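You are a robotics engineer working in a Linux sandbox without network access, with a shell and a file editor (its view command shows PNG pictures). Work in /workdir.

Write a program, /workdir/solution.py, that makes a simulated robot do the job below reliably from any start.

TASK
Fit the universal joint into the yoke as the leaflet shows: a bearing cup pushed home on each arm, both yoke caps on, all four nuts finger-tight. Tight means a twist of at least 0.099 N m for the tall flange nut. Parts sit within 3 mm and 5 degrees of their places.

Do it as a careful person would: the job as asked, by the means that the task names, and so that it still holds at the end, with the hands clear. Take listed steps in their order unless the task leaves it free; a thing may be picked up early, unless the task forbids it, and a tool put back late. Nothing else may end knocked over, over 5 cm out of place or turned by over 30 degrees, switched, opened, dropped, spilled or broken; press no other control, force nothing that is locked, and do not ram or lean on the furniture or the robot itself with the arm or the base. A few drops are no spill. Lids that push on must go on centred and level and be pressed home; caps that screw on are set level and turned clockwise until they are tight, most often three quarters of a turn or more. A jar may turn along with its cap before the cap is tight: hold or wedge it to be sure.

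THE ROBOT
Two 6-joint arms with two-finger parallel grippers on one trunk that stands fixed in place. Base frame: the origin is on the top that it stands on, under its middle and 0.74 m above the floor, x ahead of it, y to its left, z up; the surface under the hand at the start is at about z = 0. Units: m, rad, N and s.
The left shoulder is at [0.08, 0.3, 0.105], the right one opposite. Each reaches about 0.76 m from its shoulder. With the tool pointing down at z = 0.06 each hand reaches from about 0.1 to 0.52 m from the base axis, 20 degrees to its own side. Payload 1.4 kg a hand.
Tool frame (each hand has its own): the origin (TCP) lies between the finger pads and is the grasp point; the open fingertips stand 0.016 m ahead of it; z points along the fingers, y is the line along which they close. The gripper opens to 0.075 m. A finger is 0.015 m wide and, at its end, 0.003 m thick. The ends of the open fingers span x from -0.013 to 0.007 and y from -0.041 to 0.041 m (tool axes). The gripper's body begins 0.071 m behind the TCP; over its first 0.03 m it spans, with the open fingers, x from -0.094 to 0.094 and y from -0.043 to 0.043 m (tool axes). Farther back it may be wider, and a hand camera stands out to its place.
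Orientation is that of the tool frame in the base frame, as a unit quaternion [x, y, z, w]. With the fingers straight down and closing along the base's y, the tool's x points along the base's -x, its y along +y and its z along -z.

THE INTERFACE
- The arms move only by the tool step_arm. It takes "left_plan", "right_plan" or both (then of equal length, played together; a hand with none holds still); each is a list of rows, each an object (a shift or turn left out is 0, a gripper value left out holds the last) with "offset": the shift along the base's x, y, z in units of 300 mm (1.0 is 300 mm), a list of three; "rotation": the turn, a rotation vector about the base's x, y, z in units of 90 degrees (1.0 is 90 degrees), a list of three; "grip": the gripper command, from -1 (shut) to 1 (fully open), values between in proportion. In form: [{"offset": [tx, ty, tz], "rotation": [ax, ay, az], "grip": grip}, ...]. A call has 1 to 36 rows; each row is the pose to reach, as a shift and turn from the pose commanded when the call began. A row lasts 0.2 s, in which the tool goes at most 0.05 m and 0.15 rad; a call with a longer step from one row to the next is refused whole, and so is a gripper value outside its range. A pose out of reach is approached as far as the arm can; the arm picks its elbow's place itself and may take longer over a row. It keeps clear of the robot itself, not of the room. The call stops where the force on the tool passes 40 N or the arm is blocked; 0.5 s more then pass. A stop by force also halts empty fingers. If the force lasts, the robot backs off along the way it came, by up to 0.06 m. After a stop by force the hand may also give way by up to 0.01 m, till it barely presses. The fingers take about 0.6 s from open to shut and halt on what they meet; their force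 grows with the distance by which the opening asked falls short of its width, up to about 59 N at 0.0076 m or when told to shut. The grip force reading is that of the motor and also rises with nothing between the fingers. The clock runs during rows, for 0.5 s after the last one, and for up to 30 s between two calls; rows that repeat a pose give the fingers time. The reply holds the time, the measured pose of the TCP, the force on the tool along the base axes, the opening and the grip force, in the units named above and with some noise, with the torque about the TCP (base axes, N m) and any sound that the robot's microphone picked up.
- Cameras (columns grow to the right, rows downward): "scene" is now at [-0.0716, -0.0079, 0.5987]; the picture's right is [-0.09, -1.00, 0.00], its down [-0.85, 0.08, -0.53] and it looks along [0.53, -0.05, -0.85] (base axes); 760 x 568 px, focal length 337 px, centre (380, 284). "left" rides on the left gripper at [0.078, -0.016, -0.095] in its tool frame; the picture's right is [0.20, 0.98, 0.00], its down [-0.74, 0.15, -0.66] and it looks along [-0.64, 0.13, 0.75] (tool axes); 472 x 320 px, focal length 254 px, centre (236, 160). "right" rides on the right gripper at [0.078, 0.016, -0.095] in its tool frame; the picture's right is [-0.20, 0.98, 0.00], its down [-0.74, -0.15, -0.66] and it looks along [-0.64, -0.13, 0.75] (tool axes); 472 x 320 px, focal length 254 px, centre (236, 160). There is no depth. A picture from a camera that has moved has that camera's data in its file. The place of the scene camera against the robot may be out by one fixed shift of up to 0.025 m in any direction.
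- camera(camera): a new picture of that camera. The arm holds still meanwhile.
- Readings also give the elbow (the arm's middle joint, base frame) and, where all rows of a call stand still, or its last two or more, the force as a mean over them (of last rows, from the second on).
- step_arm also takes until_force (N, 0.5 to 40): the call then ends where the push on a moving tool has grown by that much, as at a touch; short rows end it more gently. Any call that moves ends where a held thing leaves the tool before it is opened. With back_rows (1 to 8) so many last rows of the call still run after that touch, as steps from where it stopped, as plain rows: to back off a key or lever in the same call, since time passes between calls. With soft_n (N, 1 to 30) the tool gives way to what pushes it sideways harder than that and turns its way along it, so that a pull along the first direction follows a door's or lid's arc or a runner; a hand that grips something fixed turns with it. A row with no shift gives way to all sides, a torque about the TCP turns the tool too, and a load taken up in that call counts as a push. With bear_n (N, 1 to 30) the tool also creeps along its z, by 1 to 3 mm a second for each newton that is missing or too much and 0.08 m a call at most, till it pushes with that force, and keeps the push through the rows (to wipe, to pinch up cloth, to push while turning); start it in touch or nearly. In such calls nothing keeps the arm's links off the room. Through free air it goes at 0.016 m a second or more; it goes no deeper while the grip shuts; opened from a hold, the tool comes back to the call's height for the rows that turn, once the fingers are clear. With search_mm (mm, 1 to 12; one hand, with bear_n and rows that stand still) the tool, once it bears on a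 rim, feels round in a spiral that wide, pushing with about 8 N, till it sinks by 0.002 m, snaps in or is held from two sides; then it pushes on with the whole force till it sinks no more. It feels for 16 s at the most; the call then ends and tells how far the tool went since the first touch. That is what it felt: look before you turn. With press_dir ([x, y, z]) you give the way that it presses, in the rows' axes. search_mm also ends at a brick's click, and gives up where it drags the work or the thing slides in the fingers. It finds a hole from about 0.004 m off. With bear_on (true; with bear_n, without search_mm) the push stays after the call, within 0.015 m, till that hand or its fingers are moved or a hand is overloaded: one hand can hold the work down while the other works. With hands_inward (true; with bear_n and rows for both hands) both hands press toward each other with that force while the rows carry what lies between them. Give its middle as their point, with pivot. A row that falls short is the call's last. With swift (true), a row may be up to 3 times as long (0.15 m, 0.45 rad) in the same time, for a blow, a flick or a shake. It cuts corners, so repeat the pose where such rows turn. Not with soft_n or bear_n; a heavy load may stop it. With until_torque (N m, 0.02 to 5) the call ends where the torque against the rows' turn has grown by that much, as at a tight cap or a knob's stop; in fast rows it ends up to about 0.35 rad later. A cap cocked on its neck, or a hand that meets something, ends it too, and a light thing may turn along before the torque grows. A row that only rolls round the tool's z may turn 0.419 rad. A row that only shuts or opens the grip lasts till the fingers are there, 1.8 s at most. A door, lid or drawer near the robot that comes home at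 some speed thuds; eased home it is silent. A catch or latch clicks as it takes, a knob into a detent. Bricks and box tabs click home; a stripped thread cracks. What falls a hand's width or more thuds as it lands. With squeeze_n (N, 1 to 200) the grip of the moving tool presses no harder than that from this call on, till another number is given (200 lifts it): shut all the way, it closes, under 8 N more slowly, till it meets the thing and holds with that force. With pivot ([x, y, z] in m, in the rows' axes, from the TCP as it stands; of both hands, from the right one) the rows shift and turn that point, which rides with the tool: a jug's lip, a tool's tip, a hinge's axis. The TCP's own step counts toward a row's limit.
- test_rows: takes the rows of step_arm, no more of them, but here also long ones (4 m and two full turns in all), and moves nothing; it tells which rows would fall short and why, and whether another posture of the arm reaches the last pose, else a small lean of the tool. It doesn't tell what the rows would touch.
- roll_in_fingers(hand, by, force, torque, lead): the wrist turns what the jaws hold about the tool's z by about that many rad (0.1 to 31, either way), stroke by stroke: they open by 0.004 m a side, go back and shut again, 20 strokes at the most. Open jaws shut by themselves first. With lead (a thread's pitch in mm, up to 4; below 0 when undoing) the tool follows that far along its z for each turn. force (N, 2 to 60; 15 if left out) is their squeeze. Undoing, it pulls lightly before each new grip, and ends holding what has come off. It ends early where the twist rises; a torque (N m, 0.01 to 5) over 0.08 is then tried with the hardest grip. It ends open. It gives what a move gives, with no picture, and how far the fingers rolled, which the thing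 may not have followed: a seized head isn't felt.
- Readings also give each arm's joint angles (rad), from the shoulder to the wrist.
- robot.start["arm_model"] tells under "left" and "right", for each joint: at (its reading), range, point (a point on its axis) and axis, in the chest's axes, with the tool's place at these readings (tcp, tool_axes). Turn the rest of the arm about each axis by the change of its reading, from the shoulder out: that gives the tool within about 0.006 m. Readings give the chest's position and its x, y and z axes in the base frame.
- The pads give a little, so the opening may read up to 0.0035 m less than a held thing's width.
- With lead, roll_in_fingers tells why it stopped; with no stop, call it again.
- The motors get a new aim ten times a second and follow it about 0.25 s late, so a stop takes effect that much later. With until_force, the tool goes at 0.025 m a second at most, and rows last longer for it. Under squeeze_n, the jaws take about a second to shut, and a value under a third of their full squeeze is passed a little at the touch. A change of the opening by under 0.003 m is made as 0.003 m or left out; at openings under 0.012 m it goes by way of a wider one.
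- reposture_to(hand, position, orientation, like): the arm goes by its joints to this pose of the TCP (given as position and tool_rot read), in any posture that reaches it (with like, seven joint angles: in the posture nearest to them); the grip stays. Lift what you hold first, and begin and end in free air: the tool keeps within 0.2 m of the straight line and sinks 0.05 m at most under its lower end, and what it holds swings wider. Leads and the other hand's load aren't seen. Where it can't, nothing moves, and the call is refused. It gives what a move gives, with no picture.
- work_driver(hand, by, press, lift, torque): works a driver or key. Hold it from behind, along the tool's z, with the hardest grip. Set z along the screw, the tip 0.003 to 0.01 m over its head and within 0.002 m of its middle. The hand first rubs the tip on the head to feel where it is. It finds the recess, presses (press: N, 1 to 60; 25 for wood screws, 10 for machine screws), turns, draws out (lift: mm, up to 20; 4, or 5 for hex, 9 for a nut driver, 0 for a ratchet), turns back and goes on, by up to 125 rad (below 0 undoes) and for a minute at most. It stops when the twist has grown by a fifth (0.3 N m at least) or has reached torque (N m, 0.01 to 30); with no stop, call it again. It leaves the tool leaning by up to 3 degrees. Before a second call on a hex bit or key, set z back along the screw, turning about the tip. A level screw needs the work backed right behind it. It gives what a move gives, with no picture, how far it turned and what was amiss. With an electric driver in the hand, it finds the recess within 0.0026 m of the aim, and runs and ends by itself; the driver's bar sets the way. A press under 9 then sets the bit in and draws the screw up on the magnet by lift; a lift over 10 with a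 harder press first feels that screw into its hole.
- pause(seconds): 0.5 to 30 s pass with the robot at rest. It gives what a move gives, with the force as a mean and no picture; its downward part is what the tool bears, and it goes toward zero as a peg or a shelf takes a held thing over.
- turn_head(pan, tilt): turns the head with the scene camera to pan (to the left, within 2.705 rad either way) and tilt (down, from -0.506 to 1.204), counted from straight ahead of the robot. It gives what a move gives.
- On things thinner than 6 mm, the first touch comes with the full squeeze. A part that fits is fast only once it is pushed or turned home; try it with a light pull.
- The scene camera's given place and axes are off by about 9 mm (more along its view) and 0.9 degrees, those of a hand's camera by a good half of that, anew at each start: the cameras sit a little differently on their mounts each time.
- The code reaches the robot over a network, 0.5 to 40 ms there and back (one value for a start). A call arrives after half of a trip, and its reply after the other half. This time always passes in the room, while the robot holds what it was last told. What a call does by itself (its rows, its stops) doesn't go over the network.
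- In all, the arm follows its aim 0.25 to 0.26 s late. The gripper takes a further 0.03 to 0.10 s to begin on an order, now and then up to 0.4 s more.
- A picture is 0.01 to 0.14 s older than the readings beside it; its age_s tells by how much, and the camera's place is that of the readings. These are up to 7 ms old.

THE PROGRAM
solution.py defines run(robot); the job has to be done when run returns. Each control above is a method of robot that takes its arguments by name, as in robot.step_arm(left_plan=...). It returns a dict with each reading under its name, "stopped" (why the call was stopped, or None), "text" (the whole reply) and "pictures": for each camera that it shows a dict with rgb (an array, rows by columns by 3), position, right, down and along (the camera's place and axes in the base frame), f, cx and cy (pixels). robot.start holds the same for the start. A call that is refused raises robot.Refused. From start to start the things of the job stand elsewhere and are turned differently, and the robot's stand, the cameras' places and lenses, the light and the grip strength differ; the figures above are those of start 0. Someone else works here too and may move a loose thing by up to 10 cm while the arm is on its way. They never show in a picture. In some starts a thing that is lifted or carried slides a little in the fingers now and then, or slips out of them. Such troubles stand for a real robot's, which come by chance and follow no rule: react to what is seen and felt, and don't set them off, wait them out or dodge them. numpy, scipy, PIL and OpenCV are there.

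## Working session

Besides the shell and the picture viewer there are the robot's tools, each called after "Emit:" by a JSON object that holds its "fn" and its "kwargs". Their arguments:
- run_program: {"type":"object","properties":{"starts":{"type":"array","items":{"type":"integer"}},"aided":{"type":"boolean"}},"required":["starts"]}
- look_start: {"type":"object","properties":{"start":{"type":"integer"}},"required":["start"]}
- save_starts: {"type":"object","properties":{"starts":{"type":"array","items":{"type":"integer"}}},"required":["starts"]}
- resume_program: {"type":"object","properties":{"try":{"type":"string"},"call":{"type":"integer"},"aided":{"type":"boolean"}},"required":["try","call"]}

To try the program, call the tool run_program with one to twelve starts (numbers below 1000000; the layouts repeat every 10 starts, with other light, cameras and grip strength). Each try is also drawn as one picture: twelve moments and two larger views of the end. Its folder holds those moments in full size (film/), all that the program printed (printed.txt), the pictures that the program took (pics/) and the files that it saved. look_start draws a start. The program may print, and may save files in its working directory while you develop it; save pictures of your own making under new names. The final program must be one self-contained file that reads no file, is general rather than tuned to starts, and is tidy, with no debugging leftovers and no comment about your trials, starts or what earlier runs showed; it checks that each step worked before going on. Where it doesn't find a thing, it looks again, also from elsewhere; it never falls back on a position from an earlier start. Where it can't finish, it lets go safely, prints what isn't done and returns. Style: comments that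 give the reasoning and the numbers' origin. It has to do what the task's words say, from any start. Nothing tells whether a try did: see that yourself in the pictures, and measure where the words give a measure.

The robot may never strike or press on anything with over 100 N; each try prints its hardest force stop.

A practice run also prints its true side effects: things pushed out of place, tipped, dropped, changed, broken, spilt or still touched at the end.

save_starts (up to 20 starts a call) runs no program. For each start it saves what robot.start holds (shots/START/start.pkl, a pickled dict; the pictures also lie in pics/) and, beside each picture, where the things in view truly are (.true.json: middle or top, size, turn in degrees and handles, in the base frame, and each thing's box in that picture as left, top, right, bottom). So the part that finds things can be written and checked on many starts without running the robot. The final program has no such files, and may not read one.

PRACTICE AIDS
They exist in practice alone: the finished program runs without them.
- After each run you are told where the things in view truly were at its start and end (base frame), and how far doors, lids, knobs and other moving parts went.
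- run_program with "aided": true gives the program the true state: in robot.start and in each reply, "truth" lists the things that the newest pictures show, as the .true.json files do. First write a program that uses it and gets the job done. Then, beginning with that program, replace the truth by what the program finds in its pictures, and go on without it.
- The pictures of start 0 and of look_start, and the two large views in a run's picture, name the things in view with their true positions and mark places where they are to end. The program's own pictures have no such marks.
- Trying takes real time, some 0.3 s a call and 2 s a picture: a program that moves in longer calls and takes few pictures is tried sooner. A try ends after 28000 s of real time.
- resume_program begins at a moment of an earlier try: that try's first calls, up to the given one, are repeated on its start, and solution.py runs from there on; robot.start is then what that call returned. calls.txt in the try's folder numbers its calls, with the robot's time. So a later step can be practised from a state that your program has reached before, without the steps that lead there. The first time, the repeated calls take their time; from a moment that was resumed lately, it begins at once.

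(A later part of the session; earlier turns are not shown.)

View /workdir/v/a.png

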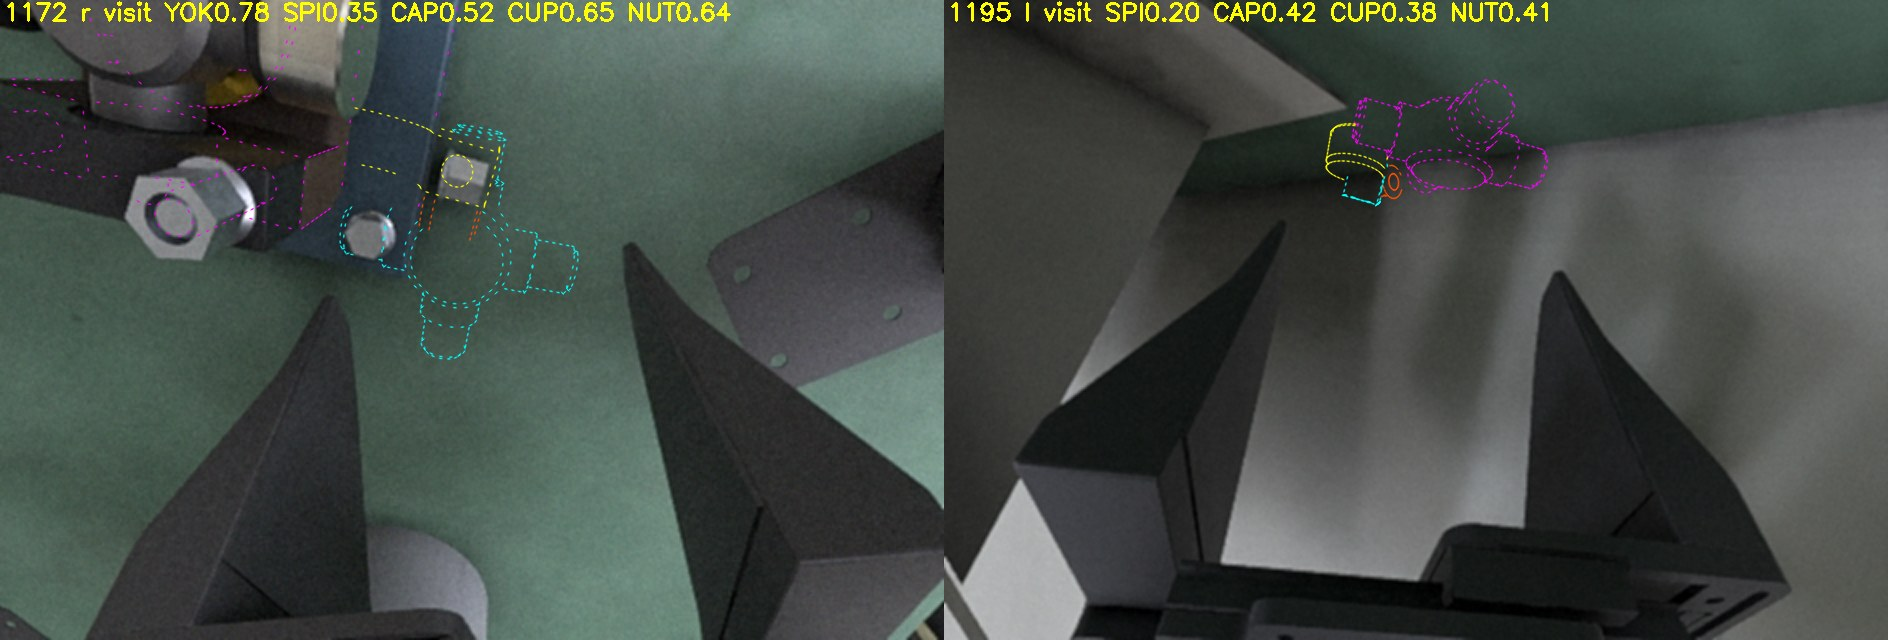

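```bash
cd /workdir; ls; wc -l src/*.py; cat src/job.py
```

```text
__pycache__
old
pics
runs
shots
solution.py
src
start0
tools
v
   320 src/arm.py
   277 src/bench.py
   152 src/dbg.py
    28 src/draw.py
   190 src/geo.py
   507 src/job.py
   130 src/kinds.py
   183 src/parts.py
   328 src/plan.py
   196 src/scout.py
   239 src/vision.py
  2550 total


# ---------------------------------------------------------------- the job

NUT_HOME = 91.5 * MM        # the height of a nut's middle when it is down on the cap
NEARLY_HOME = NUT_HOME + 3 * MM     # pictures give that height to 1.5 mm; a crossed thread would jam 6 mm up
PITCH = 1.25 * MM           # of the M8 studs
TIGHT = 0.15                # N m at which a stroke stops: half as much again as the task asks
ROUND_NUT = 0.022           # an opening that leaves 4 mm beside its corners
OVER_NUT = pose(0.014 * EZ)     # from a grip on a nut to where the tips are 6 mm above it


def plan_of_work(yoke):
    """The leaflet's steps: the spider, the cups in the saddles, the free cups, the caps, the nuts crosswise."""
    centre, circling, sideways = yoke @ AXIS, [1.5 * EX, 1.5 * EY], [2.7 * EY, 0 * EZ]
    yield Goal("the spider", SPIDERS, centre, EZ, lead=15, catch=2, shorts=[0], sway=circling)
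    for k, arm in zip((0, 2, 1, 3), ("first saddle", "second saddle", "first free arm", "second free arm")):
        seat = centre @ spin(k * 90 * DEG * EZ) @ lying_at(32.3 * MM * EX, math.pi)
        catch, shorts = (8, [0, 3, 6]) if k % 2 else (11, [0, 3, 6, 9])
        yield Goal(f"the cup of the {arm}", CUPS, seat, -EX, lead=20, catch=catch, shorts=shorts, sway=sideways)
    for side, name in ((1, "first"), (-1, "second")):
        seat = centre @ lying_at(np.array([side * STUD_X, 0, CAP_HEIGHT / 2]) * MM, math.pi / 2)
        yield Goal(f"the {name} cap", CAPS, seat, EZ, lead=35, catch=12, shorts=[0, 3, 6], sway=circling)
    for a, b, name in ((1, 1, "first"), (-1, -1, "second"), (1, -1, "third"), (-1, 1, "fourth")):
        seat = yoke @ pose(np.array([a * STUD_X, b * STUD_Y, STUD_TOP + 2]) * MM)      # where its thread takes
        yield Goal(f"the {name} nut", NUTS, seat, EZ, lead=8, catch=2.5, shorts=[0], sway=circling)


def in_pads(planned, place, share=1.0):
    """Between the pads a part can only slide and turn in their plane."""
    return nudged(planned, share * gap(planned, place) * [1, 0, 1, 0, 1, 0])


def apart(A, B, lever):
    """How far two poses differ, with a turn counted at the end of a lever."""
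    return size(gap(A, B) * [1, 1, 1, lever, lever, lever])


class Fitter(Scout):
    """Brings the parts to their places."""

    def __init__(self, robot):
        super().__init__(robot)
        self.goals, self.steps, self.goal, self.planner = [], [], None, None
        self.hint = None        # near where the next part is to be looked for
        self.taken = None       # the held part's pose in the hand when it was gripped, or when it last slid
        self.misfits = 0        # how often it would not go in

    # ---- measuring

    @property
    def seat(self):
        """A cup's place follows the spider, which has a millimetre of play; in a saddle it follows half way."""
        goal, spider = self.goal, self.goals[0]
        if goal.kind is not CUPS:
            return goal.seat
        on_arm = spider.thing.place @ inverse(spider.seat) @ goal.seat
        in_saddle = abs(goal.seat[:3, 0] @ self.bench.yoke[:3, 0]) > 0.5
        place = goal.seat[:3, 3] + (on_arm - goal.seat)[:3, 3] * [1, 1, 0] * (0.5 if in_saddle else 1.0) + 0.3 * MM * EZ
        return pose(place, goal.seat[:3, :3] if in_saddle else lying_at(place, heading(on_arm[:3, 0]))[:3, :3])

    @property
    def way_out(self):
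        return self.seat[:3, :3] @ self.goal.way_out

    def standing_out(self, place):
        return float((place - self.seat)[:3, 3] @ self.way_out)

    def follow_spider(self, picture):
        spider = self.goals[0]
        if self.goal.kind is CUPS and picture.tied:
            match = picture.fit(single(SPIDER), spider.thing.place, spider.seat, belief([1, 1, 0.3], [0.5, 0.5, 3]),
                                self.bench.assembly(spider.thing) + self.carried(picture))
            if match.share > 0.45 and match.count > 50:
                spider.thing.place = match.place

    def measure(self, picture, distances):
        """The pose of a part that is on its way in, about so far from its seat; None if it isn't there."""
        goal, seat, along = self.goal, self.seat, np.abs(self.goal.way_out)
        pieces, others = single(goal.kind.shape), self.bench.assembly(goal.thing)
        firmness = belief(0.7 + 3 * along, 2 + 10 * along * (goal.kind is NUTS), seat[:3, :3])
        turns = (-20, 0, 20) if goal.kind is NUTS else (0,)
        starts = [seat @ pose(goal.way_out * distance) @ spin(angle * DEG * EZ) for distance in distances for angle in turns]
        matches = [picture.fit(pieces, start, start, firmness, others, reaches=(3, 2, 2))
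                   for _, start in picture.search(pieces, starts, 2, others)[:3]]
        match = max(matches, key=lambda one: one.share, default=None)
        if match is None or match.count < 30:
            return None
        score = picture.slide(picture.template(pieces, match.place, others), 0)[0]
        merit = match.share - picture.shows_through(goal.kind.shape, match.place, others) + 2 * score
        return match.place if merit > 0.45 else None

    def check(self):
        """Look where the part truly is; gives how far it stands out. One that is not there is to be found anew."""
        goal, point, self.visits = self.goal, self.seat[:3, 3], []
        lowest = NUT_HOME - point[2] if goal.kind is NUTS else 0
        for _ in range(4):
            picture = self.visit(point + 0.012 * EZ, goal.thing, self.way_out)
            if picture is None or not picture.tied:
                continue
            self.follow_spider(picture)
            place = self.measure(picture, np.arange(lowest, goal.lead, 1.5 * MM))
            if place is not None:
                goal.thing.place = place
                return self.standing_out(place)
        self.bench.fitted.remove(goal.thing)
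        goal.thing, goal.pushes = None, 0
        self.lose_track(point)
        raise Trouble(f"{goal.name} is not in its place")

    def lose_track(self, point):
        self.hint = point * [1, 1, 0]
        self.bench.loose = [thing for thing in self.bench.loose if size((thing.place[:3, 3] - point)[:2]) > 0.02]
        self.blanks = [blank for blank in self.blanks if size((blank - point)[:2]) > 0.14]
        self.bench.forget(point, 0.14)      # someone may have moved it by 0.1 m

    def confirm(self, picture, thing):
        """From over a part it shows best which way round it lies."""
        seen = self.bench.identify(picture, thing.place[:3, 3])
        if seen is None or size((seen.place - thing.place)[:2, 3]) > 0.015:
            return
        if seen.kind is not thing.kind or min(apart(thing.place, seen.place @ S, 0.03) for S in seen.kind.symmetries) > 0.025:
            self.bench.loose.remove(thing)
            self.bench.enter(seen)
            raise Trouble(f"the {thing.kind.name} does not lie as it seemed to")

    def relocate(self, picture, thing, place, radius):
        """A loose part's pose as this picture has it, if it lies within so many metres of where it seemed to."""
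        merit, match = self.bench.locate(picture, thing.kind, place, radius, spread=0.7 * radius / MM, tries=3)
        if merit < 0.7:
            self.lose_track(thing.place[:3, 3])
            self.bench.chart(picture)
            raise Trouble(f"the {thing.kind.name} is no longer where it was")
        thing.place = settled(match.place, thing.place)
        return match.place

    def watch(self):
        """A picture with a part in the hand: is it still there, and has it slid?

        Pictures tell little along the line of sight, so the pose at the grip keeps a pull on the estimate.
        """
        hand, held = self.busy, self.held
        picture = self.look(hand)
        if hand.width < 0.006:
            self.note_loss(picture.tool @ held.place)
            raise Trouble(f"the {held.kind.name} has slipped out of the fingers")
        pieces, others, axes = single(held.kind.shape), self.bench.assembly(), picture.tool[:3, :3]
        expected, firmness = picture.tool @ in_pads(self.taken, held.place, 0.6), belief([1.5, 0.3, 1.5], [0.7, 1.5, 0.7], axes)
        match = picture.fit(pieces, picture.tool @ held.place, expected, firmness, others)
        if match.share < 0.7:
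            starts = [nudged(expected, np.r_[axes[:, 2] * z, axes[:, 1] * angle * DEG])
                      for z in (-0.004, 0, 0.004, 0.008) for angle in range(-60, 61, 10)]
            for _, start in picture.search(pieces, starts, 10, others, level=False)[:4]:
                start = picture.tool @ in_pads(self.taken, inverse(picture.tool) @ start)
                other = picture.fit(pieces, start, start, firmness, others)
                match = other if other.share > match.share + 0.08 else match
        if match.share > 0.3:
            held.place = inverse(picture.tool) @ match.place
        if apart(self.taken, held.place, 0.025) > 0.004:
            self.taken = in_pads(self.taken, held.place)
        self.follow_spider(picture)
        return picture

    def note_loss(self, place):
        """A part that is lost close to its seat may have stayed in it."""
        kind, self.held = self.held.kind, None
        offset = (place - self.seat)[:3, 3]
        if size(np.cross(offset, self.way_out)) < 0.006 and size(offset) < self.goal.lead + 0.012:
            self.goal.thing = Thing(kind, self.seat)
            self.bench.fitted.append(self.goal.thing)
        else:
            self.lose_track(place[:3, 3])

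    # ---- taking

    def withdraw(self, hand, distance=0.025):
        """Out along the fingers as far as the arm lets it, and a little up."""
        place = hand.chain.tool(hand.aimed())
        for share in (1, 0.5):
            away = pose(0.003 * EZ) @ place @ pose(-share * distance * EZ)
            if hand.margin(hand.chain.solve(away)) > 0:
                hand.glide(away, pressing=True, rest=1)
                return

    def pick(self):
        thing = self.find(self.goal.kind, self.hint)
        choice = self.planner.pick(thing)
        if choice.cost > 2 * STOP_COST + 2:
            choice = self.planner.shove(thing, choice)
        hand, planned = choice.hand, thing.place
        if not np.isfinite(choice.cost):
            self.lose_track(thing.place[:3, 3])
            raise Trouble(f"there is no way to take the {thing.kind.name}")
        if not hand.calibrated:
            self.planner = None
            return self.calibrate(hand)
        if choice.grasp is None:
            return self.shove(thing, choice)
        self.go(hand, HOVER @ thing.place @ choice.grasp, min(choice.width + SPARE, OPENING))
        picture = self.look(hand)
        self.confirm(picture, thing)
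        place = self.relocate(picture, thing, planned, 0.02)
        if apart(planned, thing.place, 0.03) > 0.008:
            return self.bench.clear_round(thing)        # the grasp is to be chosen anew
        for height in (0.012, 0, 0, 0, 0, 0):
            if hand.glide(pose(height * EZ) @ place @ choice.grasp, pace=0.01):
                self.withdraw(hand)
                raise Trouble("the fingers met something")
            place = self.relocate(self.look(hand), thing, place, 0.004)
            miss = (inverse(hand.place) @ place @ choice.grasp)[:3, 3]
            if size(miss * [1, 0.4, 1]) < 0.9 * MM:     # along y the pads centre the part
                break
        self.grip(hand, thing, choice.width)
        self.taken, self.misfits = in_pads(inverse(choice.grasp), inverse(hand.place) @ place), 0
        self.held = Thing(thing.kind, self.taken)
        self.bench.loose.remove(thing)
        hand.glide(HOVER @ hand.place, pace=0.008)

    def shove(self, thing, choice):
        """Push a part into the open, slowly so that it does not roll on; there it is looked for anew."""
        hand = choice.hand
        self.go(hand, HOVER @ choice.place, 0.0)
        self.look(hand)
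        self.bench.loose.remove(thing)
        if not hand.glide(choice.place, pace=0.008):
            hand.glide(pose(choice.short) @ choice.place, pace=0.004, pressing=True)
            hand.glide(pose(0.9 * choice.short) @ choice.place, pressing=True, rest=0)
        hand.glide(HOVER @ hand.place, pressing=True)
        self.lose_track(thing.place[:3, 3] + choice.short)

    def grip(self, hand, thing, width):
        """At 30 N the pads give by 0.3 to 1 mm. A wider reading means that they hold more, such as a cup's cradle."""
        hand.open_to(0, squeeze_n=30)
        if not -3.5 * MM < hand.width - width < (0 if thing.kind is CUPS else 2.2 * MM):
            hand.open_to(min(width + SPARE, OPENING))
            self.withdraw(hand)
            self.lose_track(thing.place[:3, 3])
            raise Trouble(f"the fingers did not close on the {thing.kind.name} as they should")
        if thing.kind is not NUTS:
            hand.open_to(0, squeeze_n=50)

    # ---- putting

    def let_go(self, spare):
        """The wrist is soft and would spring up, so first the part's weight is handed over to what it rests on."""
        hand = self.busy
        hand.press(hand.place, -self.held.kind.weight * EZ)
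        thing, self.held = Thing(self.held.kind, hand.place @ self.held.place), None
        hand.open_to(min(hand.width + spare + MM, OPENING))
        self.withdraw(hand)
        return thing

    def put(self, aside=False):
        """A part that twice would not go in is put down, to be looked at and taken anew."""
        self.watch()
        choice = self.planner.put(self.busy, inverse(self.held.place), self.busy.width + MM, aside or self.misfits > 1)
        if not np.isfinite(choice.cost):
            raise Trouble(f"there is no way to put the {self.held.kind.name} anywhere")
        (self.put_down if choice.short is None else self.insert)(choice)

    def has_slid(self, planned):
        return apart(planned, self.held.place, 0.025) > 0.003

    def put_down(self, choice):
        hand, planned = self.busy, self.held.place
        self.go(hand, HOVER @ choice.place @ inverse(planned))
        self.watch()
        if self.has_slid(planned):
            return
        lowest = carry(choice.place, self.held.kind.shape.corners)[:, 2].min()
        for height in (0.006, -1.5 * MM):       # a little into the bench, so that it is sure to be down
            hand.glide(pose((height - lowest) * EZ) @ choice.place @ inverse(self.held.place), pace=0.008)
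        thing = self.let_go(SPARE)
        thing.place = thing.kind.at_rest(thing.place)
        self.bench.enter(thing)
        self.hint = thing.place[:3, 3]

    def holding(self, choice, distance, aside):
        """The tool's pose with the part so far out of its seat, and a little aside."""
        return pose(self.way_out * distance + aside) @ self.seat @ choice.place @ inverse(self.held.place)

    def insert(self, choice):
        """Line the part up just outside its place and work it in. 

        If it stays on a rim, it most likely sits nearer to the camera than it seems to, or farther from it.
        """
        goal, hand, planned = self.goal, self.busy, self.held.place
        self.go(hand, self.holding(choice, goal.lead + 0.008, 0))
        sight = np.cross(self.way_out, np.cross(hand.place[:3, :3] @ SIGHT, self.way_out))
        for aside in (np.outer([0, -1.6, 1.6, -3.2, 3.2], sight) + 0.7 * EZ) * MM:
            if not self.line_up(choice, aside, planned):
                return
            if self.work_in(choice, aside) < goal.catch:
                goal.thing = self.let_go(SLACK)
                goal.thing.place = goal.thing.place @ inverse(choice.place)
                return self.bench.fitted.append(goal.thing)
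            hand.glide(self.holding(choice, goal.lead + 0.007, aside), pace=0.008, pressing=True)
        self.misfits += 1
        raise Trouble(f"{goal.name} does not go in")

    def line_up(self, choice, aside, planned):
        """By sight, and along the way in, so that the joints' friction acts as it will later. False if the part slid."""
        tied = self.watch().tied
        for distance in (0.004, 0.002, 0, 0, 0):
            if self.has_slid(planned):
                return False
            self.busy.glide(self.holding(choice, self.goal.lead + distance, aside), pace=0.008)
            picture = self.watch()
            tied |= picture.tied
            miss = gap(picture.tool @ self.held.place, self.holding(choice, self.goal.lead, aside) @ self.held.place)
            if distance == 0 and size(np.cross(miss[:3], self.way_out)) < 0.7 * MM and size(np.cross(miss[3:], self.way_out)) < 1.5 * DEG:
                break
        if not tied:
            self.misfits += 1
            raise Trouble("the yoke does not show from here")
        return True

    def work_in(self, choice, aside):
        """Sway the part in, step by step; gives how far it then stands out.

        The wrist yields 2 to 5 mm to a newton, so where the part lags, some force is added.
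        """
        goal, out, force, stride = self.goal, self.goal.lead, 0, 6.5 * MM
        for step in range(10):
            target = max(out - stride, choice.short - 2 * MM)
            sway = goal.sway @ self.seat[:3, :3].T * (1 + force / 8)
            ending = self.busy.press(self.holding(choice, target, aside), -force * self.way_out, sway, pressing=step > 0)
            before, out = out, self.standing_out(self.watch().tool @ self.held.place)
            stuck = before - out < MM if force else out - target > 2.5 * MM
            if ending or out < choice.short + 1.2 * MM or (stuck and (out < goal.catch or force == 4)):
                break
            force += 2 * stuck
            stride = MM if stuck else before - out if force else max(6.5 * MM, goal.lead - out)
        return out

    # ---- bringing home

    def push(self, force):
        """Push the part in with the tips of the shut fingers."""
        goal, out = self.goal, self.way_out
        face = self.seat @ pose(goal.way_out * (goal.kind.shape.corners @ goal.way_out).max(),
                                turn(np.cross(goal.way_out, EX) * math.pi / 2))
        back = pose(out * (max(self.standing_out(goal.thing.place), 0) + 0.005))
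        ends = face @ PUSHES
        best = cheapest(Choice(cost + 0.5 * (hand is not self.busy) + 2 * (not hand.calibrated), hand, place=end)
                        for hand in self.hands
                        for cost, end in zip(self.room.risk(hand, np.array([ends, back @ ends]), 0.0, goal.thing).max(0), ends))
        hand = best.hand
        if not np.isfinite(best.cost):
            raise Trouble(f"the fingers can't get behind {goal.name}")
        if not hand.calibrated:
            return self.calibrate(hand)
        self.go(hand, pose(out * 0.004) @ back @ best.place, 0.0)
        self.look(hand)
        hand.glide(back @ best.place)
        if not hand.glide(best.place, pace=0.003, rest=0, pressing=True):
            hand.press(best.place, -out * force)
        hand.glide(back @ best.place, pace=0.005, rest=0, pressing=True)
        goal.pushes += 1
        goal.thing.place = self.seat

    def stroke(self, hand):
        """The cost, the start and the length (rad) of the longest clear clockwise stroke from a grip on two flats.

        The tips stand 1.7 mm below the nut's middle. Far out, the wrist's range calls for a little lean.
        """
        nut, angles, choices = self.goal.thing, np.arange(-12, 36) * 15 * DEG, []
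        for pitch, cost in ((0, 0.0), (7 * DEG, 0.5)):
            grasp = pose(-1.7 * MM * EZ, hanging(0, pitch)) @ pose(-FINGER_SKIN[0] * EZ)
            tools = np.array([nut.place @ spin(-angle * EZ) @ grasp for angle in angles])
            risks = self.room.risk(hand, np.array([tools, OVER_NUT @ tools]), ROUND_NUT, nut).max(0)
            choices += [Choice(cost + 0.3 * risks[first:last + 1].max() + 6 / (last - first), hand, place=tools[first],
                               short=angles[last] - angles[first])
                        for first in range(0, 24, 4) for last in range(first + 3, first + 16)]
        return cheapest(choices)

    def note_nut(self, place):
        """On its stud a nut has only a height and a yaw."""
        self.goal.thing.place = lying_at([*self.goal.seat[:2, 3], place[2, 3]], heading(place[:3, 0]))

    def poise(self, hand):
        """Turn the open fingers back above the nut, and look how it stands. Gives the next stroke."""
        nut, stroke = self.goal.thing, self.stroke(hand)
        if np.isfinite(stroke.cost):
            hand.roll(OVER_NUT @ stroke.place)
            match = self.look(hand).fit(single(NUT), nut.place, nut.place, belief([0.7, 0.7, 1.5], [1, 1, 10]), self.bench.assembly(nut))
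            if match.share > 0.4:
                self.note_nut(match.place)
            stroke = self.stroke(hand)
        if not np.isfinite(stroke.cost):
            raise Trouble(f"there is no room to turn {self.goal.name}")
        return stroke

    def turn_nut(self, hand, stroke):
        """One stroke, from above the nut to above it. Gives how far it went, and whether the torque stopped it."""
        nut, turned, ending = self.goal.thing, 0.0, None
        hand.glide(OVER_NUT @ stroke.place, stroke.place, pace=0.007)
        if size((hand.place - stroke.place)[:3, 3]) < 3.5 * MM:     # else a finger stands on the nut
            hand.open_to(0, squeeze_n=30)
        if 11.5 * MM < hand.width < 15.5 * MM:                      # 13 mm over the flats, 15 over the corners
            sinking, before = 0.8 * MM + stroke.short / (2 * math.pi) * PITCH, hand.joints[5]
            shares = [*np.linspace(0, 1, 1 + round(stroke.short / (15 * DEG)))[1:], 1]
            path = [hand.chain.solve(nudged(nut.place, -share * np.r_[sinking * EZ, stroke.short * EZ]) @ inverse(nut.place) @ stroke.place)
                    for share in shares]
            ending = hand.run(path, pressing=True, until_torque=TIGHT, swift=bool(nut.place[2, 3] > NEARLY_HOME))
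            turned = abs(hand.joints[5] - before)
            self.note_nut(nudged(nut.place, -turned * np.r_[PITCH / (2 * math.pi) * EZ, EZ]))
        hand.open_to(ROUND_NUT)
        hand.run([hand.chain.solve(OVER_NUT @ hand.chain.tool(hand.aimed()))] * 2, pressing=True)
        return turned, "torque" in (ending or "")

    def screw(self):
        """Turn the nut down stroke by stroke. It is tight when it is down and twice refuses the torque."""
        goal, nut = self.goal, self.goal.thing
        self.note_nut(nut.place)
        stroke = min(map(self.stroke, self.hands), key=lambda stroke: stroke.cost + (not stroke.hand.calibrated))
        hand, due, refusals, misses = stroke.hand, nut.place[2, 3], 0, 0
        if not np.isfinite(stroke.cost):
            raise Trouble(f"no hand can turn {goal.name}")
        if not hand.calibrated:
            return self.calibrate(hand)
        self.go(hand, OVER_NUT @ stroke.place, ROUND_NUT)
        stroke = self.poise(hand)
        while refusals < 2:
            if nut.place[2, 3] - due > 3 * MM or misses > 3:
                raise Trouble(f"{goal.name} does not follow the fingers")
            turned, refused = self.turn_nut(hand, stroke)
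            refusals = refusals + 1 if refused and turned < 12 * DEG else int(refused)
            due, misses = due - turned / (2 * math.pi) * PITCH, misses + (turned < 30 * DEG and not refused)
            stroke = self.poise(hand)
        if nut.place[2, 3] > NEARLY_HOME:
            raise Trouble(f"{goal.name} jams before it is down")
        self.settle(lying_at([*goal.seat[:2, 3], NUT_HOME], heading(nut.place[:3, 0])))

    def settle(self, place):
        self.goal.thing.place, self.goal.done = place, True
        self.bench.firm.append(self.goal.thing)

    def finish(self):
        goal, out = self.goal, self.check()
        if goal.kind is NUTS:
            self.screw()
        elif out < 1.5 * MM and goal.kind is CAPS:
            self.settle(goal.seat)
        elif out < 1.5 * MM and (goal.pushes or goal.kind is SPIDERS):
            goal.done = True
        elif goal.pushes < 5:
            self.push(8 + 4 * goal.pushes)
        else:
            raise DeadEnd(f"{goal.name} does not go home")

    # ---- the whole

    def achieve(self, goal):
        """Each step goes by what is in the hand and in the yoke, so after a trouble the work goes on from there."""
        self.goal, self.planner, self.hint = goal, None, self.bench.yoke[:3, 3]
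        self.room.failures, self.room.stoppages = [], []
        goal.done, troubles = False, 0
        for _ in range(70):
            try:
                if goal.thing:
                    self.finish()
                else:
                    self.planner = self.planner or Planner(self.room, goal, self.seat)
                    (self.put if self.held else self.pick)()
                if goal.done:
                    return
            except Trouble as trouble:
                print(f"Working on {goal.name}: {trouble}.")
                troubles, self.planner = troubles + 1, None
                if troubles > 15:
                    break
                if self.errand:
                    self.room.failures.append(self.errand)
        raise DeadEnd(f"{goal.name} takes too many steps")

    def work(self):
        """Work on one cup may shift another, so they are looked at again before the caps hide them, and at the end."""
        if self.bench is None:
            self.survey()
            self.goals = list(plan_of_work(self.bench.yoke))
            self.steps = self.goals[:5] + self.goals[1:4] + self.goals[5:] + self.goals[3:5]
        while self.steps:
            self.achieve(self.steps[0])
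            self.steps.pop(0)

    def leave(self):
        """Put down what is in the hand, and get the hands clear."""
        for _ in range(6):
            try:
                if not self.held:
                    return self.park()
                self.planner = Planner(self.room, self.goal, self.seat)
                self.put(aside=True)
            except Trouble as trouble:
                print(f"Clearing up: {trouble}.")


def run(robot):
    fitter = Fitter(robot)
    try:
        fitter.work()
    except (Trouble, DeadEnd) as trouble:
        print(f"Stopped: {trouble}.")
    fitter.leave()
    missing = [goal.name for goal in fitter.goals if not goal.done] if fitter.goals else ["all of it"]
    print("Not done: " + ", ".join(missing) + "." if missing else "The joint is fitted and the nuts are tight.")
```

```bash
cd /workdir; cat src/plan.py
```

```text
# ---------------------------------------------------------------- room to move

class Room:
    """The arms among the things. One works at a time, while the other waits."""

    def __init__(self, hands, bench):
        self.hands, self.bench = hands, bench
        self.failures = []      # (hand, tool pose) where something went wrong
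        self.chance = np.random.default_rng(0)
        self.stoppages = []     # the balls of an arm where a move of it was stopped

    def frame(self, hand):
        """The robot's standing parts as rods (end, end, radius): the mast with its foot, and the arms' feet.

        They are 5 to 10 mm fuller than they look, since the arm's own control ends a move about there.
        """
        middle = hand.chain.base - hand.told_base
        rods = [(middle, (0, 0, -10), (0, 0, 30), 62), (middle, (-4, 0, 40), (-4, 0, 83), 47), (middle, (0, 0, 104), (-160, 0, 560), 28)]
        for foot in (middle + one.told_base for one in self.hands):
            rods += [(foot, (6, -76, 42), (6, 76, 42), 43), (foot, (0, 0, 60), (0, 0, 105), 50)]
        return [(origin + np.array(a) * MM, origin + np.array(b) * MM, radius * MM) for origin, a, b, radius in rods]

    def outline(self):
        """Balls that cover the robot in a picture, with a berth for what is not known of its pose."""
        balls = [(centre, radius + 0.025) for a, b, radius in self.frame(self.hands[0]) if b[2] < 0.2 for centre in np.linspace(a, b, 3)]
        for hand in self.hands:
            (centres,), radii = hand.balls(hand.joints)
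            balls += zip(centres, radii + 0.04)
        return balls

    def clearance(self, hand, joints, width, load=None, without=None):
        """For each posture: the least distance of the arm, its fingers and a load (shape, pose in the hand)."""
        hinges, _, tools = hand.chain.hinges(np.reshape(joints, (-1, 6)))
        centres, radii = hand.balls(joints, width)
        skin = finger_points(width)
        if load:
            skin = np.vstack([skin, carry(load[1], load[0].corners[::1 + len(load[0].corners) // 60])])
        points = np.concatenate([carry_each(tools, skin), centres], 1)
        radii = np.r_[np.zeros(len(skin)), radii]
        room = self.bench.distance(points.reshape(-1, 3), without).reshape(points.shape[:2]) - radii
        some = np.r_[0:len(skin):5, len(skin):len(radii) - 4]       # not the upper arm, which starts in its own foot
        own = [segment_distance(points[:, some], a, b) - radius - radii[some] for a, b, radius in self.frame(hand)]
        some, shoulder, elbow = some[:-7], hinges[:, 1, None], hinges[:, 2, None]
        own += [segment_distance(points[:, some], shoulder, end) - radius - radii[some] for end, radius in ((shoulder, 0.053), (elbow, 0.038))]
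        other = self.hands[hand is self.hands[0]]
        (theirs,), their_radii = other.balls(other.from_motors(other.home))
        their_radii = their_radii + 0.01 + 0.1 * np.linalg.norm(theirs - other.chain.base - 0.1 * EZ, axis=1)   # it may be 5 degrees off
        other_arm = np.linalg.norm(centres[:, :, None] - theirs, axis=-1) - radii[len(skin):, None] - their_radii
        own += [np.linalg.norm(centres - stopped, axis=-1).max(1, keepdims=True) - 0.02 for stopped in self.stoppages]
        return np.min([room.min(1), other_arm.min((1, 2))] + [distance.min(1) for distance in own], axis=0)

    def waiting_posture(self, hand):
        """A hand that starts near the yoke would be in the other's way: it waits turned outward, where there is room."""
        outward = np.sign(hand.chain.base[1]) * np.eye(6)[0]
        options = np.array([hand.motors + angle * DEG * outward for angle in range(0, 60, 10)])
        free = np.cumprod(self.clearance(hand, options, OPENING)[1:] > 0.012).sum()
        away = np.linalg.norm((hand.chain.tool(options) - self.bench.yoke)[:free + 1, :2, 3], axis=1)
        return options[np.minimum(away, 0.33).argmax()]

    def risk(self, hand, tools, widths, without=None, thorough=True):
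        """What speaks against each tool pose: 1 for a berth of 1.2 mm; infinite where it can't be taken."""
        joints = hand.chain.solve(tools)
        margin, widths = hand.margin(joints), np.broadcast_to(widths, np.shape(tools)[:-2])
        risk = np.where(margin > LIMIT_BERTH, 0.05 / np.maximum(margin, LIMIT_BERTH), np.inf)
        risk += 4 * (joints[..., 0] * np.sign(hand.chain.base[1]) < -105 * DEG)     # the way there leads past the mast
        for width in np.unique(widths) if thorough else ():
            some = np.isfinite(risk) & (widths == width)
            if some.any():
                chunks = np.array_split(joints[some], 1 + some.sum() // 500)
                clear = np.concatenate([self.clearance(hand, chunk, width, without=without) for chunk in chunks])
                risk[some] += np.where(clear > 0.4 * MM, 1.2 * MM / np.maximum(clear, 0.4 * MM), np.inf)
        for failed, place in self.failures if thorough else ():
            apart = np.linalg.norm((np.asarray(tools) - place)[..., :3, :] * [0.06, 0.06, 0.06, 1], axis=(-1, -2))
            risk += 1.5 * (failed is hand) * np.exp(-(apart / 0.04) ** 2)
        return risk

    def route(self, hand, goal, width, load, berth):
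        """Postures close together, and their clearances, from where the hand is to the goal; or None.

        The shortest way through random postures near the straight one. A leg is only checked once a
        way uses it. Near the two ends it need not be clearer than they are.
        """
        start, chance = hand.joints, self.chance
        ends = hand.chain.tool(np.array([start, goal]))[:, :3, 3]
        ends_clear = self.clearance(hand, [start, goal], width, load)

        def spare(joints):
            clear = self.clearance(hand, joints, width, load)
            away = np.linalg.norm(hand.chain.tool(joints)[:, None, :3, 3] - ends, axis=-1)
            return clear, clear - np.minimum(berth, (ends_clear - MM + 7 * min(berth, 0.016) * away).min(1))

        shares = np.clip(chance.uniform(-0.5, 1.5, (400, 1)), 0, 1)
        noise = chance.normal(size=(400, 6)) * [0.15, 0.35, 0.35, 0.3, 0.1, 0.15] * chance.uniform(0.1, 1.3, (400, 1))
        raised = hand.chain.solve([pose(z * EZ) @ hand.chain.tool(end) for end in (start, goal) for z in (0.02, 0.05, 0.09)])
        nodes = np.vstack([raised, start + shares * (goal - start) + noise])
        nodes = nodes[hand.margin(nodes) > LIMIT_BERTH]
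        nodes = np.vstack([start, goal, nodes[spare(nodes)[1] > 0][:120]])
        marks = np.c_[nodes * [0.2, 0.15, 0.12, 0.08, 0.08, 0.05], hand.chain.tool(nodes)[:, :3, 3]]
        lengths = np.linalg.norm(marks[:, None] - marks, axis=-1)
        costs, legs = lengths * (1 + 0.5 * lengths) + 0.08, {}
        for _ in range(400):
            total, before = dijkstra(costs, indices=1, return_predecessors=True)
            if not np.isfinite(total[0]):
                break
            a, way = 0, []
            while a != 1:
                b = before[a]
                if (a, b) not in legs:
                    joints = np.linspace(nodes[a], nodes[b], 2 + int(lengths[a, b] / 0.008))[1:]
                    clear, room = spare(joints)
                    if room.min() < 0:
                        costs[a, b] = costs[b, a] = 0       # no leg
                        break
                    legs[a, b] = joints, clear
                way.append(legs[a, b])
                a = b
            else:
                return tuple(np.concatenate(column) for column in zip(*way))
        return None

    def way(self, hand, goal, width, load):
        berth = 0.016 if hand.calibrated else 0.04
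        for share in (1, 0.5, 0.25):
            way = self.route(hand, goal, width, load, share * berth)
            if way:
                return way
        raise Trouble("there is no clear way")

    def follow(self, hand, joints, clear):
        """Go along a way, slowly where things are near. After a stop, go back some 60 mm of it."""
        places, rows, last = hand.chain.tool(joints), [], hand.place
        for k in range(len(joints) - 1):
            step, pace = gap(last, places[k + 1]), np.clip(clear[max(k - 3, 0):k + 5].min(), 0.012, 0.042)
            if size(step[:3]) > pace or size(step[3:]) > 0.138:
                rows.append(joints[k])
                last = places[k]
        ending = hand.run(rows + [joints[-1]] * 2)
        if ending:
            self.stoppages.append(hand.balls(hand.joints)[0])
            reached = np.linalg.norm(joints - hand.joints, axis=1).argmin()
            hand.run(list(joints[reached::-3][:5]))
            raise Trouble(ending)

    def travel(self, hand, goal, width=None, load=None):
        """Go to a posture round all that is in the way. The fingers go to the width as soon as they have room for it."""
        def room_for_fingers(joints):
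            return np.min([self.clearance(hand, joints, one) for one in np.linspace(hand.width, width, 5)], axis=0)

        if width is not None and abs(width - hand.width) > 2 * MM:
            if room_for_fingers(hand.joints)[0] < 5 * MM:
                joints, clear = self.way(hand, goal, hand.width, None)
                count = 1 + np.minimum(room_for_fingers(joints), 0.008).argmax()
                self.follow(hand, joints[:count], clear[:count])
            hand.open_to(width)
        self.follow(hand, *self.way(hand, goal, hand.width, load))

    def views(self, hand, point, distances=(0.17, 0.21, 0.26)):
        """Tool poses whose camera has the point in the clear part of its picture, over the fingers; and costs.

        Near and steep views are best: in a flat one, things hide each other and seem to lie farther off.
        """
        ray = hand.mount[:3, :3] @ unit([0, -math.tan(16 * DEG), 1])
        options = grid(np.arange(0, 360, 20) * DEG, np.arange(-15, 46, 15) * DEG, np.arange(-40, 41, 20) * DEG, distances)
        axes = np.array([hanging(yaw, pitch) @ turn(lean * EX) for yaw, pitch, lean, _ in options])
        tools = np.array([pose(point - R @ (hand.mount[:3, 3] + ray * d), R) for R, d in zip(axes, options[:, 3])])
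        costs = self.risk(hand, tools, OPENING, thorough=False) + 8 * (options[:, 3] - distances[0]) + 4 * (1 + (axes @ ray)[:, 2]) ** 2
        index = np.flatnonzero(np.isfinite(costs))
        if len(index):
            spare = self.clearance(hand, hand.chain.solve(tools[index]), OPENING) - (0.008 if hand.calibrated else 0.03)
            costs[index] += np.where(spare > 0, 0.006 / np.maximum(spare, 1e-4), np.inf)
        return tools[np.isfinite(costs)], costs[np.isfinite(costs)]


# ---------------------------------------------------------------- choosing grasps

HOVER = pose(0.035 * EZ)        # from this far up a part is approached, and so far it is lifted
STOP_COST = 2.5                 # of putting a part down to take it anew
SHOVE = 0.06                    # how far a part is pushed along the bench when it lies too close to something
DEAD_COST = 25                  # of a stop from which no way goes on
SPARE, SLACK = 0.014, 0.006     # how much wider than a part the fingers open to take it, and to let it go


class Goal:
    """A place in the yoke. The part comes in against the way out, which is given in the seat's frame.

    Distances along it (mm): at lead the part is still free, within catch it stays when let go, and
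    the hand lets go at one of the shorts. On the way in it sways by so many mm along the seat's axes.
    """

    def __init__(self, name, kind, seat, way_out, lead, catch, shorts, sway):
        self.name, self.kind, self.seat, self.way_out = name, kind, seat, np.array(way_out, float)
        self.lead, self.catch, self.shorts, self.sway = lead * MM, catch * MM, np.array(shorts) * MM, np.array(sway) * MM
        self.thing, self.pushes, self.done = None, 0, False     # the part in this place, once there is one


class Choice:
    """A hand, its pose in the part's frame, and where the part is then: a pose, or a distance short of the seat."""

    def __init__(self, cost, hand=None, grasp=None, width=None, place=None, short=None):
        self.cost, self.hand, self.grasp, self.width, self.place, self.short = cost, hand, grasp, width, place, short


def cheapest(choices):
    return min(choices, key=lambda choice: choice.cost, default=Choice(np.inf))


class Planner:
    """The least risky way of a part to its seat: straight, or by stops on the bench where it is taken anew.

    Stops hand a part over to the other arm, turn it round, or turn it over.
    """

    def __init__(self, room, goal, seat):
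        self.room, self.goal, self.kind, self.seat = room, goal, goal.kind, seat
        self.direct = {hand: self.seat_risks(hand, self.kind.grasps).min((0, 2)) for hand in room.hands}
        self.stops, self.ahead = None, self.direct      # for each hand and grasp, the cost still to come

    def risks(self, hand, grasps, place, moves, spare, **options):
        """Risks by move (a level one, of the part at this place), by grasp and by the part's symmetry."""
        holds = place @ self.kind.symmetries @ grasps.poses[:, None]
        lowest = np.min(holds[..., 2, :] @ np.c_[finger_points(0), np.ones(2 * len(FINGER_SKIN))].T, axis=-1)
        slant = np.abs(holds[..., 2, 1])
        some = (holds[..., 2, 2] < -0.45) & (slant < 0.55) & (lowest > MM + slant * grasps.widths[:, None] / 2)
        widths = np.minimum(grasps.widths + spare, OPENING)[np.nonzero(some)[0]]
        table = np.full((len(moves),) + some.shape, np.inf, np.float32)
        table[:, some] = self.room.risk(hand, np.array(moves)[:, None] @ holds[some], widths, **options)
        return table + 2.5 * slant.astype(np.float32) + grasps.costs[:, None].astype(np.float32) / 2

    def seat_risks(self, hand, grasps):
        goal, out = self.goal, self.seat[:3, :3] @ self.goal.way_out
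        risks = self.risks(hand, grasps, self.seat, [pose(out * d) for d in (*goal.shorts, goal.lead)], SLACK)
        on_the_way = np.maximum.accumulate(risks[::-1])[:0:-1]
        return on_the_way + 0.04 * goal.shorts[:, None, None] / MM + 0.4 * (not hand.calibrated)

    def bench_risks(self, hand, grasps, place, without=None):
        """The hand's camera has to see the part past the yoke."""
        risks = self.risks(hand, grasps, place, [np.eye(4), HOVER], SPARE, without=without).max(0)
        some, back = np.isfinite(risks), inverse(self.room.bench.yoke)
        eyes = (back @ place @ self.kind.symmetries @ grasps.poses[:, None] @ hand.mount)[some][:, :3, 3]
        risks[some] += 3 * YOKE.hides(carry(back, place[:3, 3]), eyes, 0.004)
        return risks

    def pick(self, thing, place=None):
        """The grasp to begin with, for a part where it lies or at another place."""
        def best(hand):
            costs = risks[hand] + self.ahead[hand][:, None] + 0.4 * (not hand.calibrated)
            g, s = np.unravel_index(costs.argmin(), costs.shape)
            return Choice(costs[g, s], hand, self.kind.symmetries[s] @ grasps.poses[g], grasps.widths[g])

        grasps, place = self.kind.grasps, thing.place if place is None else place
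        risks = {hand: self.bench_risks(hand, grasps, place, thing) for hand in self.room.hands}
        if cheapest(map(best, self.room.hands)).cost > STOP_COST + 2:
            self.consider_stops()
        return cheapest(map(best, self.room.hands))

    def shove(self, thing, best):
        """A push along the bench after which a part is easier to take, if there is one that beats the best grasp."""
        room, corners, middle = self.room, carry(thing.place, self.kind.shape.corners), thing.place[:3, 3]
        ground, skins, lanes = corners[:, 2].min(), carry_each(SHOVES, finger_points(0)), []
        for way in circle((0, 0, 0), EZ, SHOVE, 24, arc=(-7.5, 352.5)):
            swept = np.maximum(corners, (-9, -9, ground + 0.005)) + np.linspace(0.2, 1, 6)[:, None, None] * way
            if room.bench.distance(swept.reshape(-1, 3), thing).min() > MM:
                nearer = unit(way) @ unit(self.seat[:3, 3] - middle)
                lanes.append((STOP_COST + self.pick(thing, pose(way) @ thing.place).cost - 0.5 * nearer, way))
        for afterwards, way in sorted(lanes, key=lambda lane: lane[0]):
            if afterwards + 0.3 > best.cost:
                break
            # The tips start 4 mm up, and the foremost point of the fingers 6 mm behind the part.
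            ahead = np.where(skins[..., 2] < corners[:, 2].max() - ground, skins @ unit(way), 0).max(1)
            back = ahead[ahead < 0.016, None] + 0.006 - ((corners - middle) @ unit(way)).min()
            tools = SHOVES[ahead < 0.016]
            tools[:, :3, 3] += np.r_[middle[:2], ground + 0.004] - back * unit(way)
            for hand in room.hands:
                risks = room.risk(hand, tools, 0.0) + 50 * (back[:, 0] - back.min()) + 1 + tools[:, 2, 2] + 0.4 * (not hand.calibrated)
                some = np.argsort(risks)[:60]
                later = room.risk(hand, np.array([HOVER, pose(way / 2), pose(way)])[:, None] @ tools[some], 0.0, thing).max(0)
                best = cheapest([best] + [Choice(afterwards + cost, hand, place=tool, short=way)
                                          for cost, tool in zip((risks[some] + later) / 2, tools[some])])
        return best

    def consider_stops(self):
        """Clear spots near the yoke, with each rest and yaw; then the cost to come, over up to three stops."""
        if self.stops is not None:
            return
        bench, grasps = self.room.bench, self.kind.grasps
        spots = bench.cells[::12, ::12][(distance_from(bench.labels != GREEN) > self.kind.shape.reach + 0.022)[::12, ::12]]
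        spots = spots[np.argsort(np.linalg.norm(spots - bench.yoke[:3, 3], axis=1))][:36] * [1, 1, 0]
        self.stops = [(rest, np.array([lying_at(spot, yaw) for spot in spots for yaw in np.arange(0, period, 30 * DEG)]))
                      for rest, period in self.kind.rests if len(spots)]
        if not self.stops:
            return
        tables = {hand: [self.stop_risks(hand, grasps.tilted(tilt)) + 4 * abs(tilt) for tilt in self.kind.tilts]
                  for hand in self.room.hands}
        for _ in range(3):
            self.onward = np.min([(tables[hand][0] + self.ahead[hand]).min(1) for hand in tables], axis=0) + STOP_COST
            self.ahead = {hand: np.minimum(self.direct[hand], (np.min(tables[hand], 0) + self.onward[:, None]).min(0))
                          for hand in tables}

    def stop_risks(self, hand, grasps):
        """By stop and grasp, for reach alone."""
        return np.concatenate([self.risks(hand, grasps, rest, moves, SPARE, thorough=False).min(2) + 0.3
                               for rest, moves in self.stops])

    def put(self, hand, grasp, width, aside):
        """Where to bring a part that is held: to its seat, or to a stop. Aside: to a stop in any case."""
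        held = Grasps([(grasp, round(width, 3), 0.0)])
        risks = self.seat_risks(hand, held)[:, 0]
        short, s = np.unravel_index(risks.argmin(), risks.shape)
        best = Choice(np.inf if aside else risks[short, s], hand, place=self.kind.symmetries[s], short=self.goal.shorts[short])
        if best.cost > STOP_COST + 1.5:
            self.consider_stops()
        if not self.stops:
            return best
        places = np.concatenate([moves @ rest for rest, moves in self.stops])
        hopes = np.array([self.stop_risks(hand, held.tilted(tilt))[:, 0] + 4 * abs(tilt) for tilt in self.kind.tilts])
        hopes += np.minimum(self.onward, DEAD_COST)
        for tried, index in enumerate(np.argsort(hopes, axis=None)[:150]):     # now with all that stands near
            t, k = np.unravel_index(index, hopes.shape)
            if hopes[t, k] > best.cost - 0.5 - 0.05 * tried:
                break
            tilt = spin(self.kind.tilts[t] * grasp[:3, 1])
            risks = self.bench_risks(hand, held.tilted(self.kind.tilts[t]), places[k])[0] + 4 * abs(self.kind.tilts[t]) + STOP_COST
            if risks.min() < best.cost:
                cost = risks.min() + min(self.pick(Thing(self.kind, places[k])).cost, DEAD_COST)
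                best = cheapest([best, Choice(cost, hand, place=places[k] @ self.kind.symmetries[risks.argmin()] @ tilt)])
        return best
```

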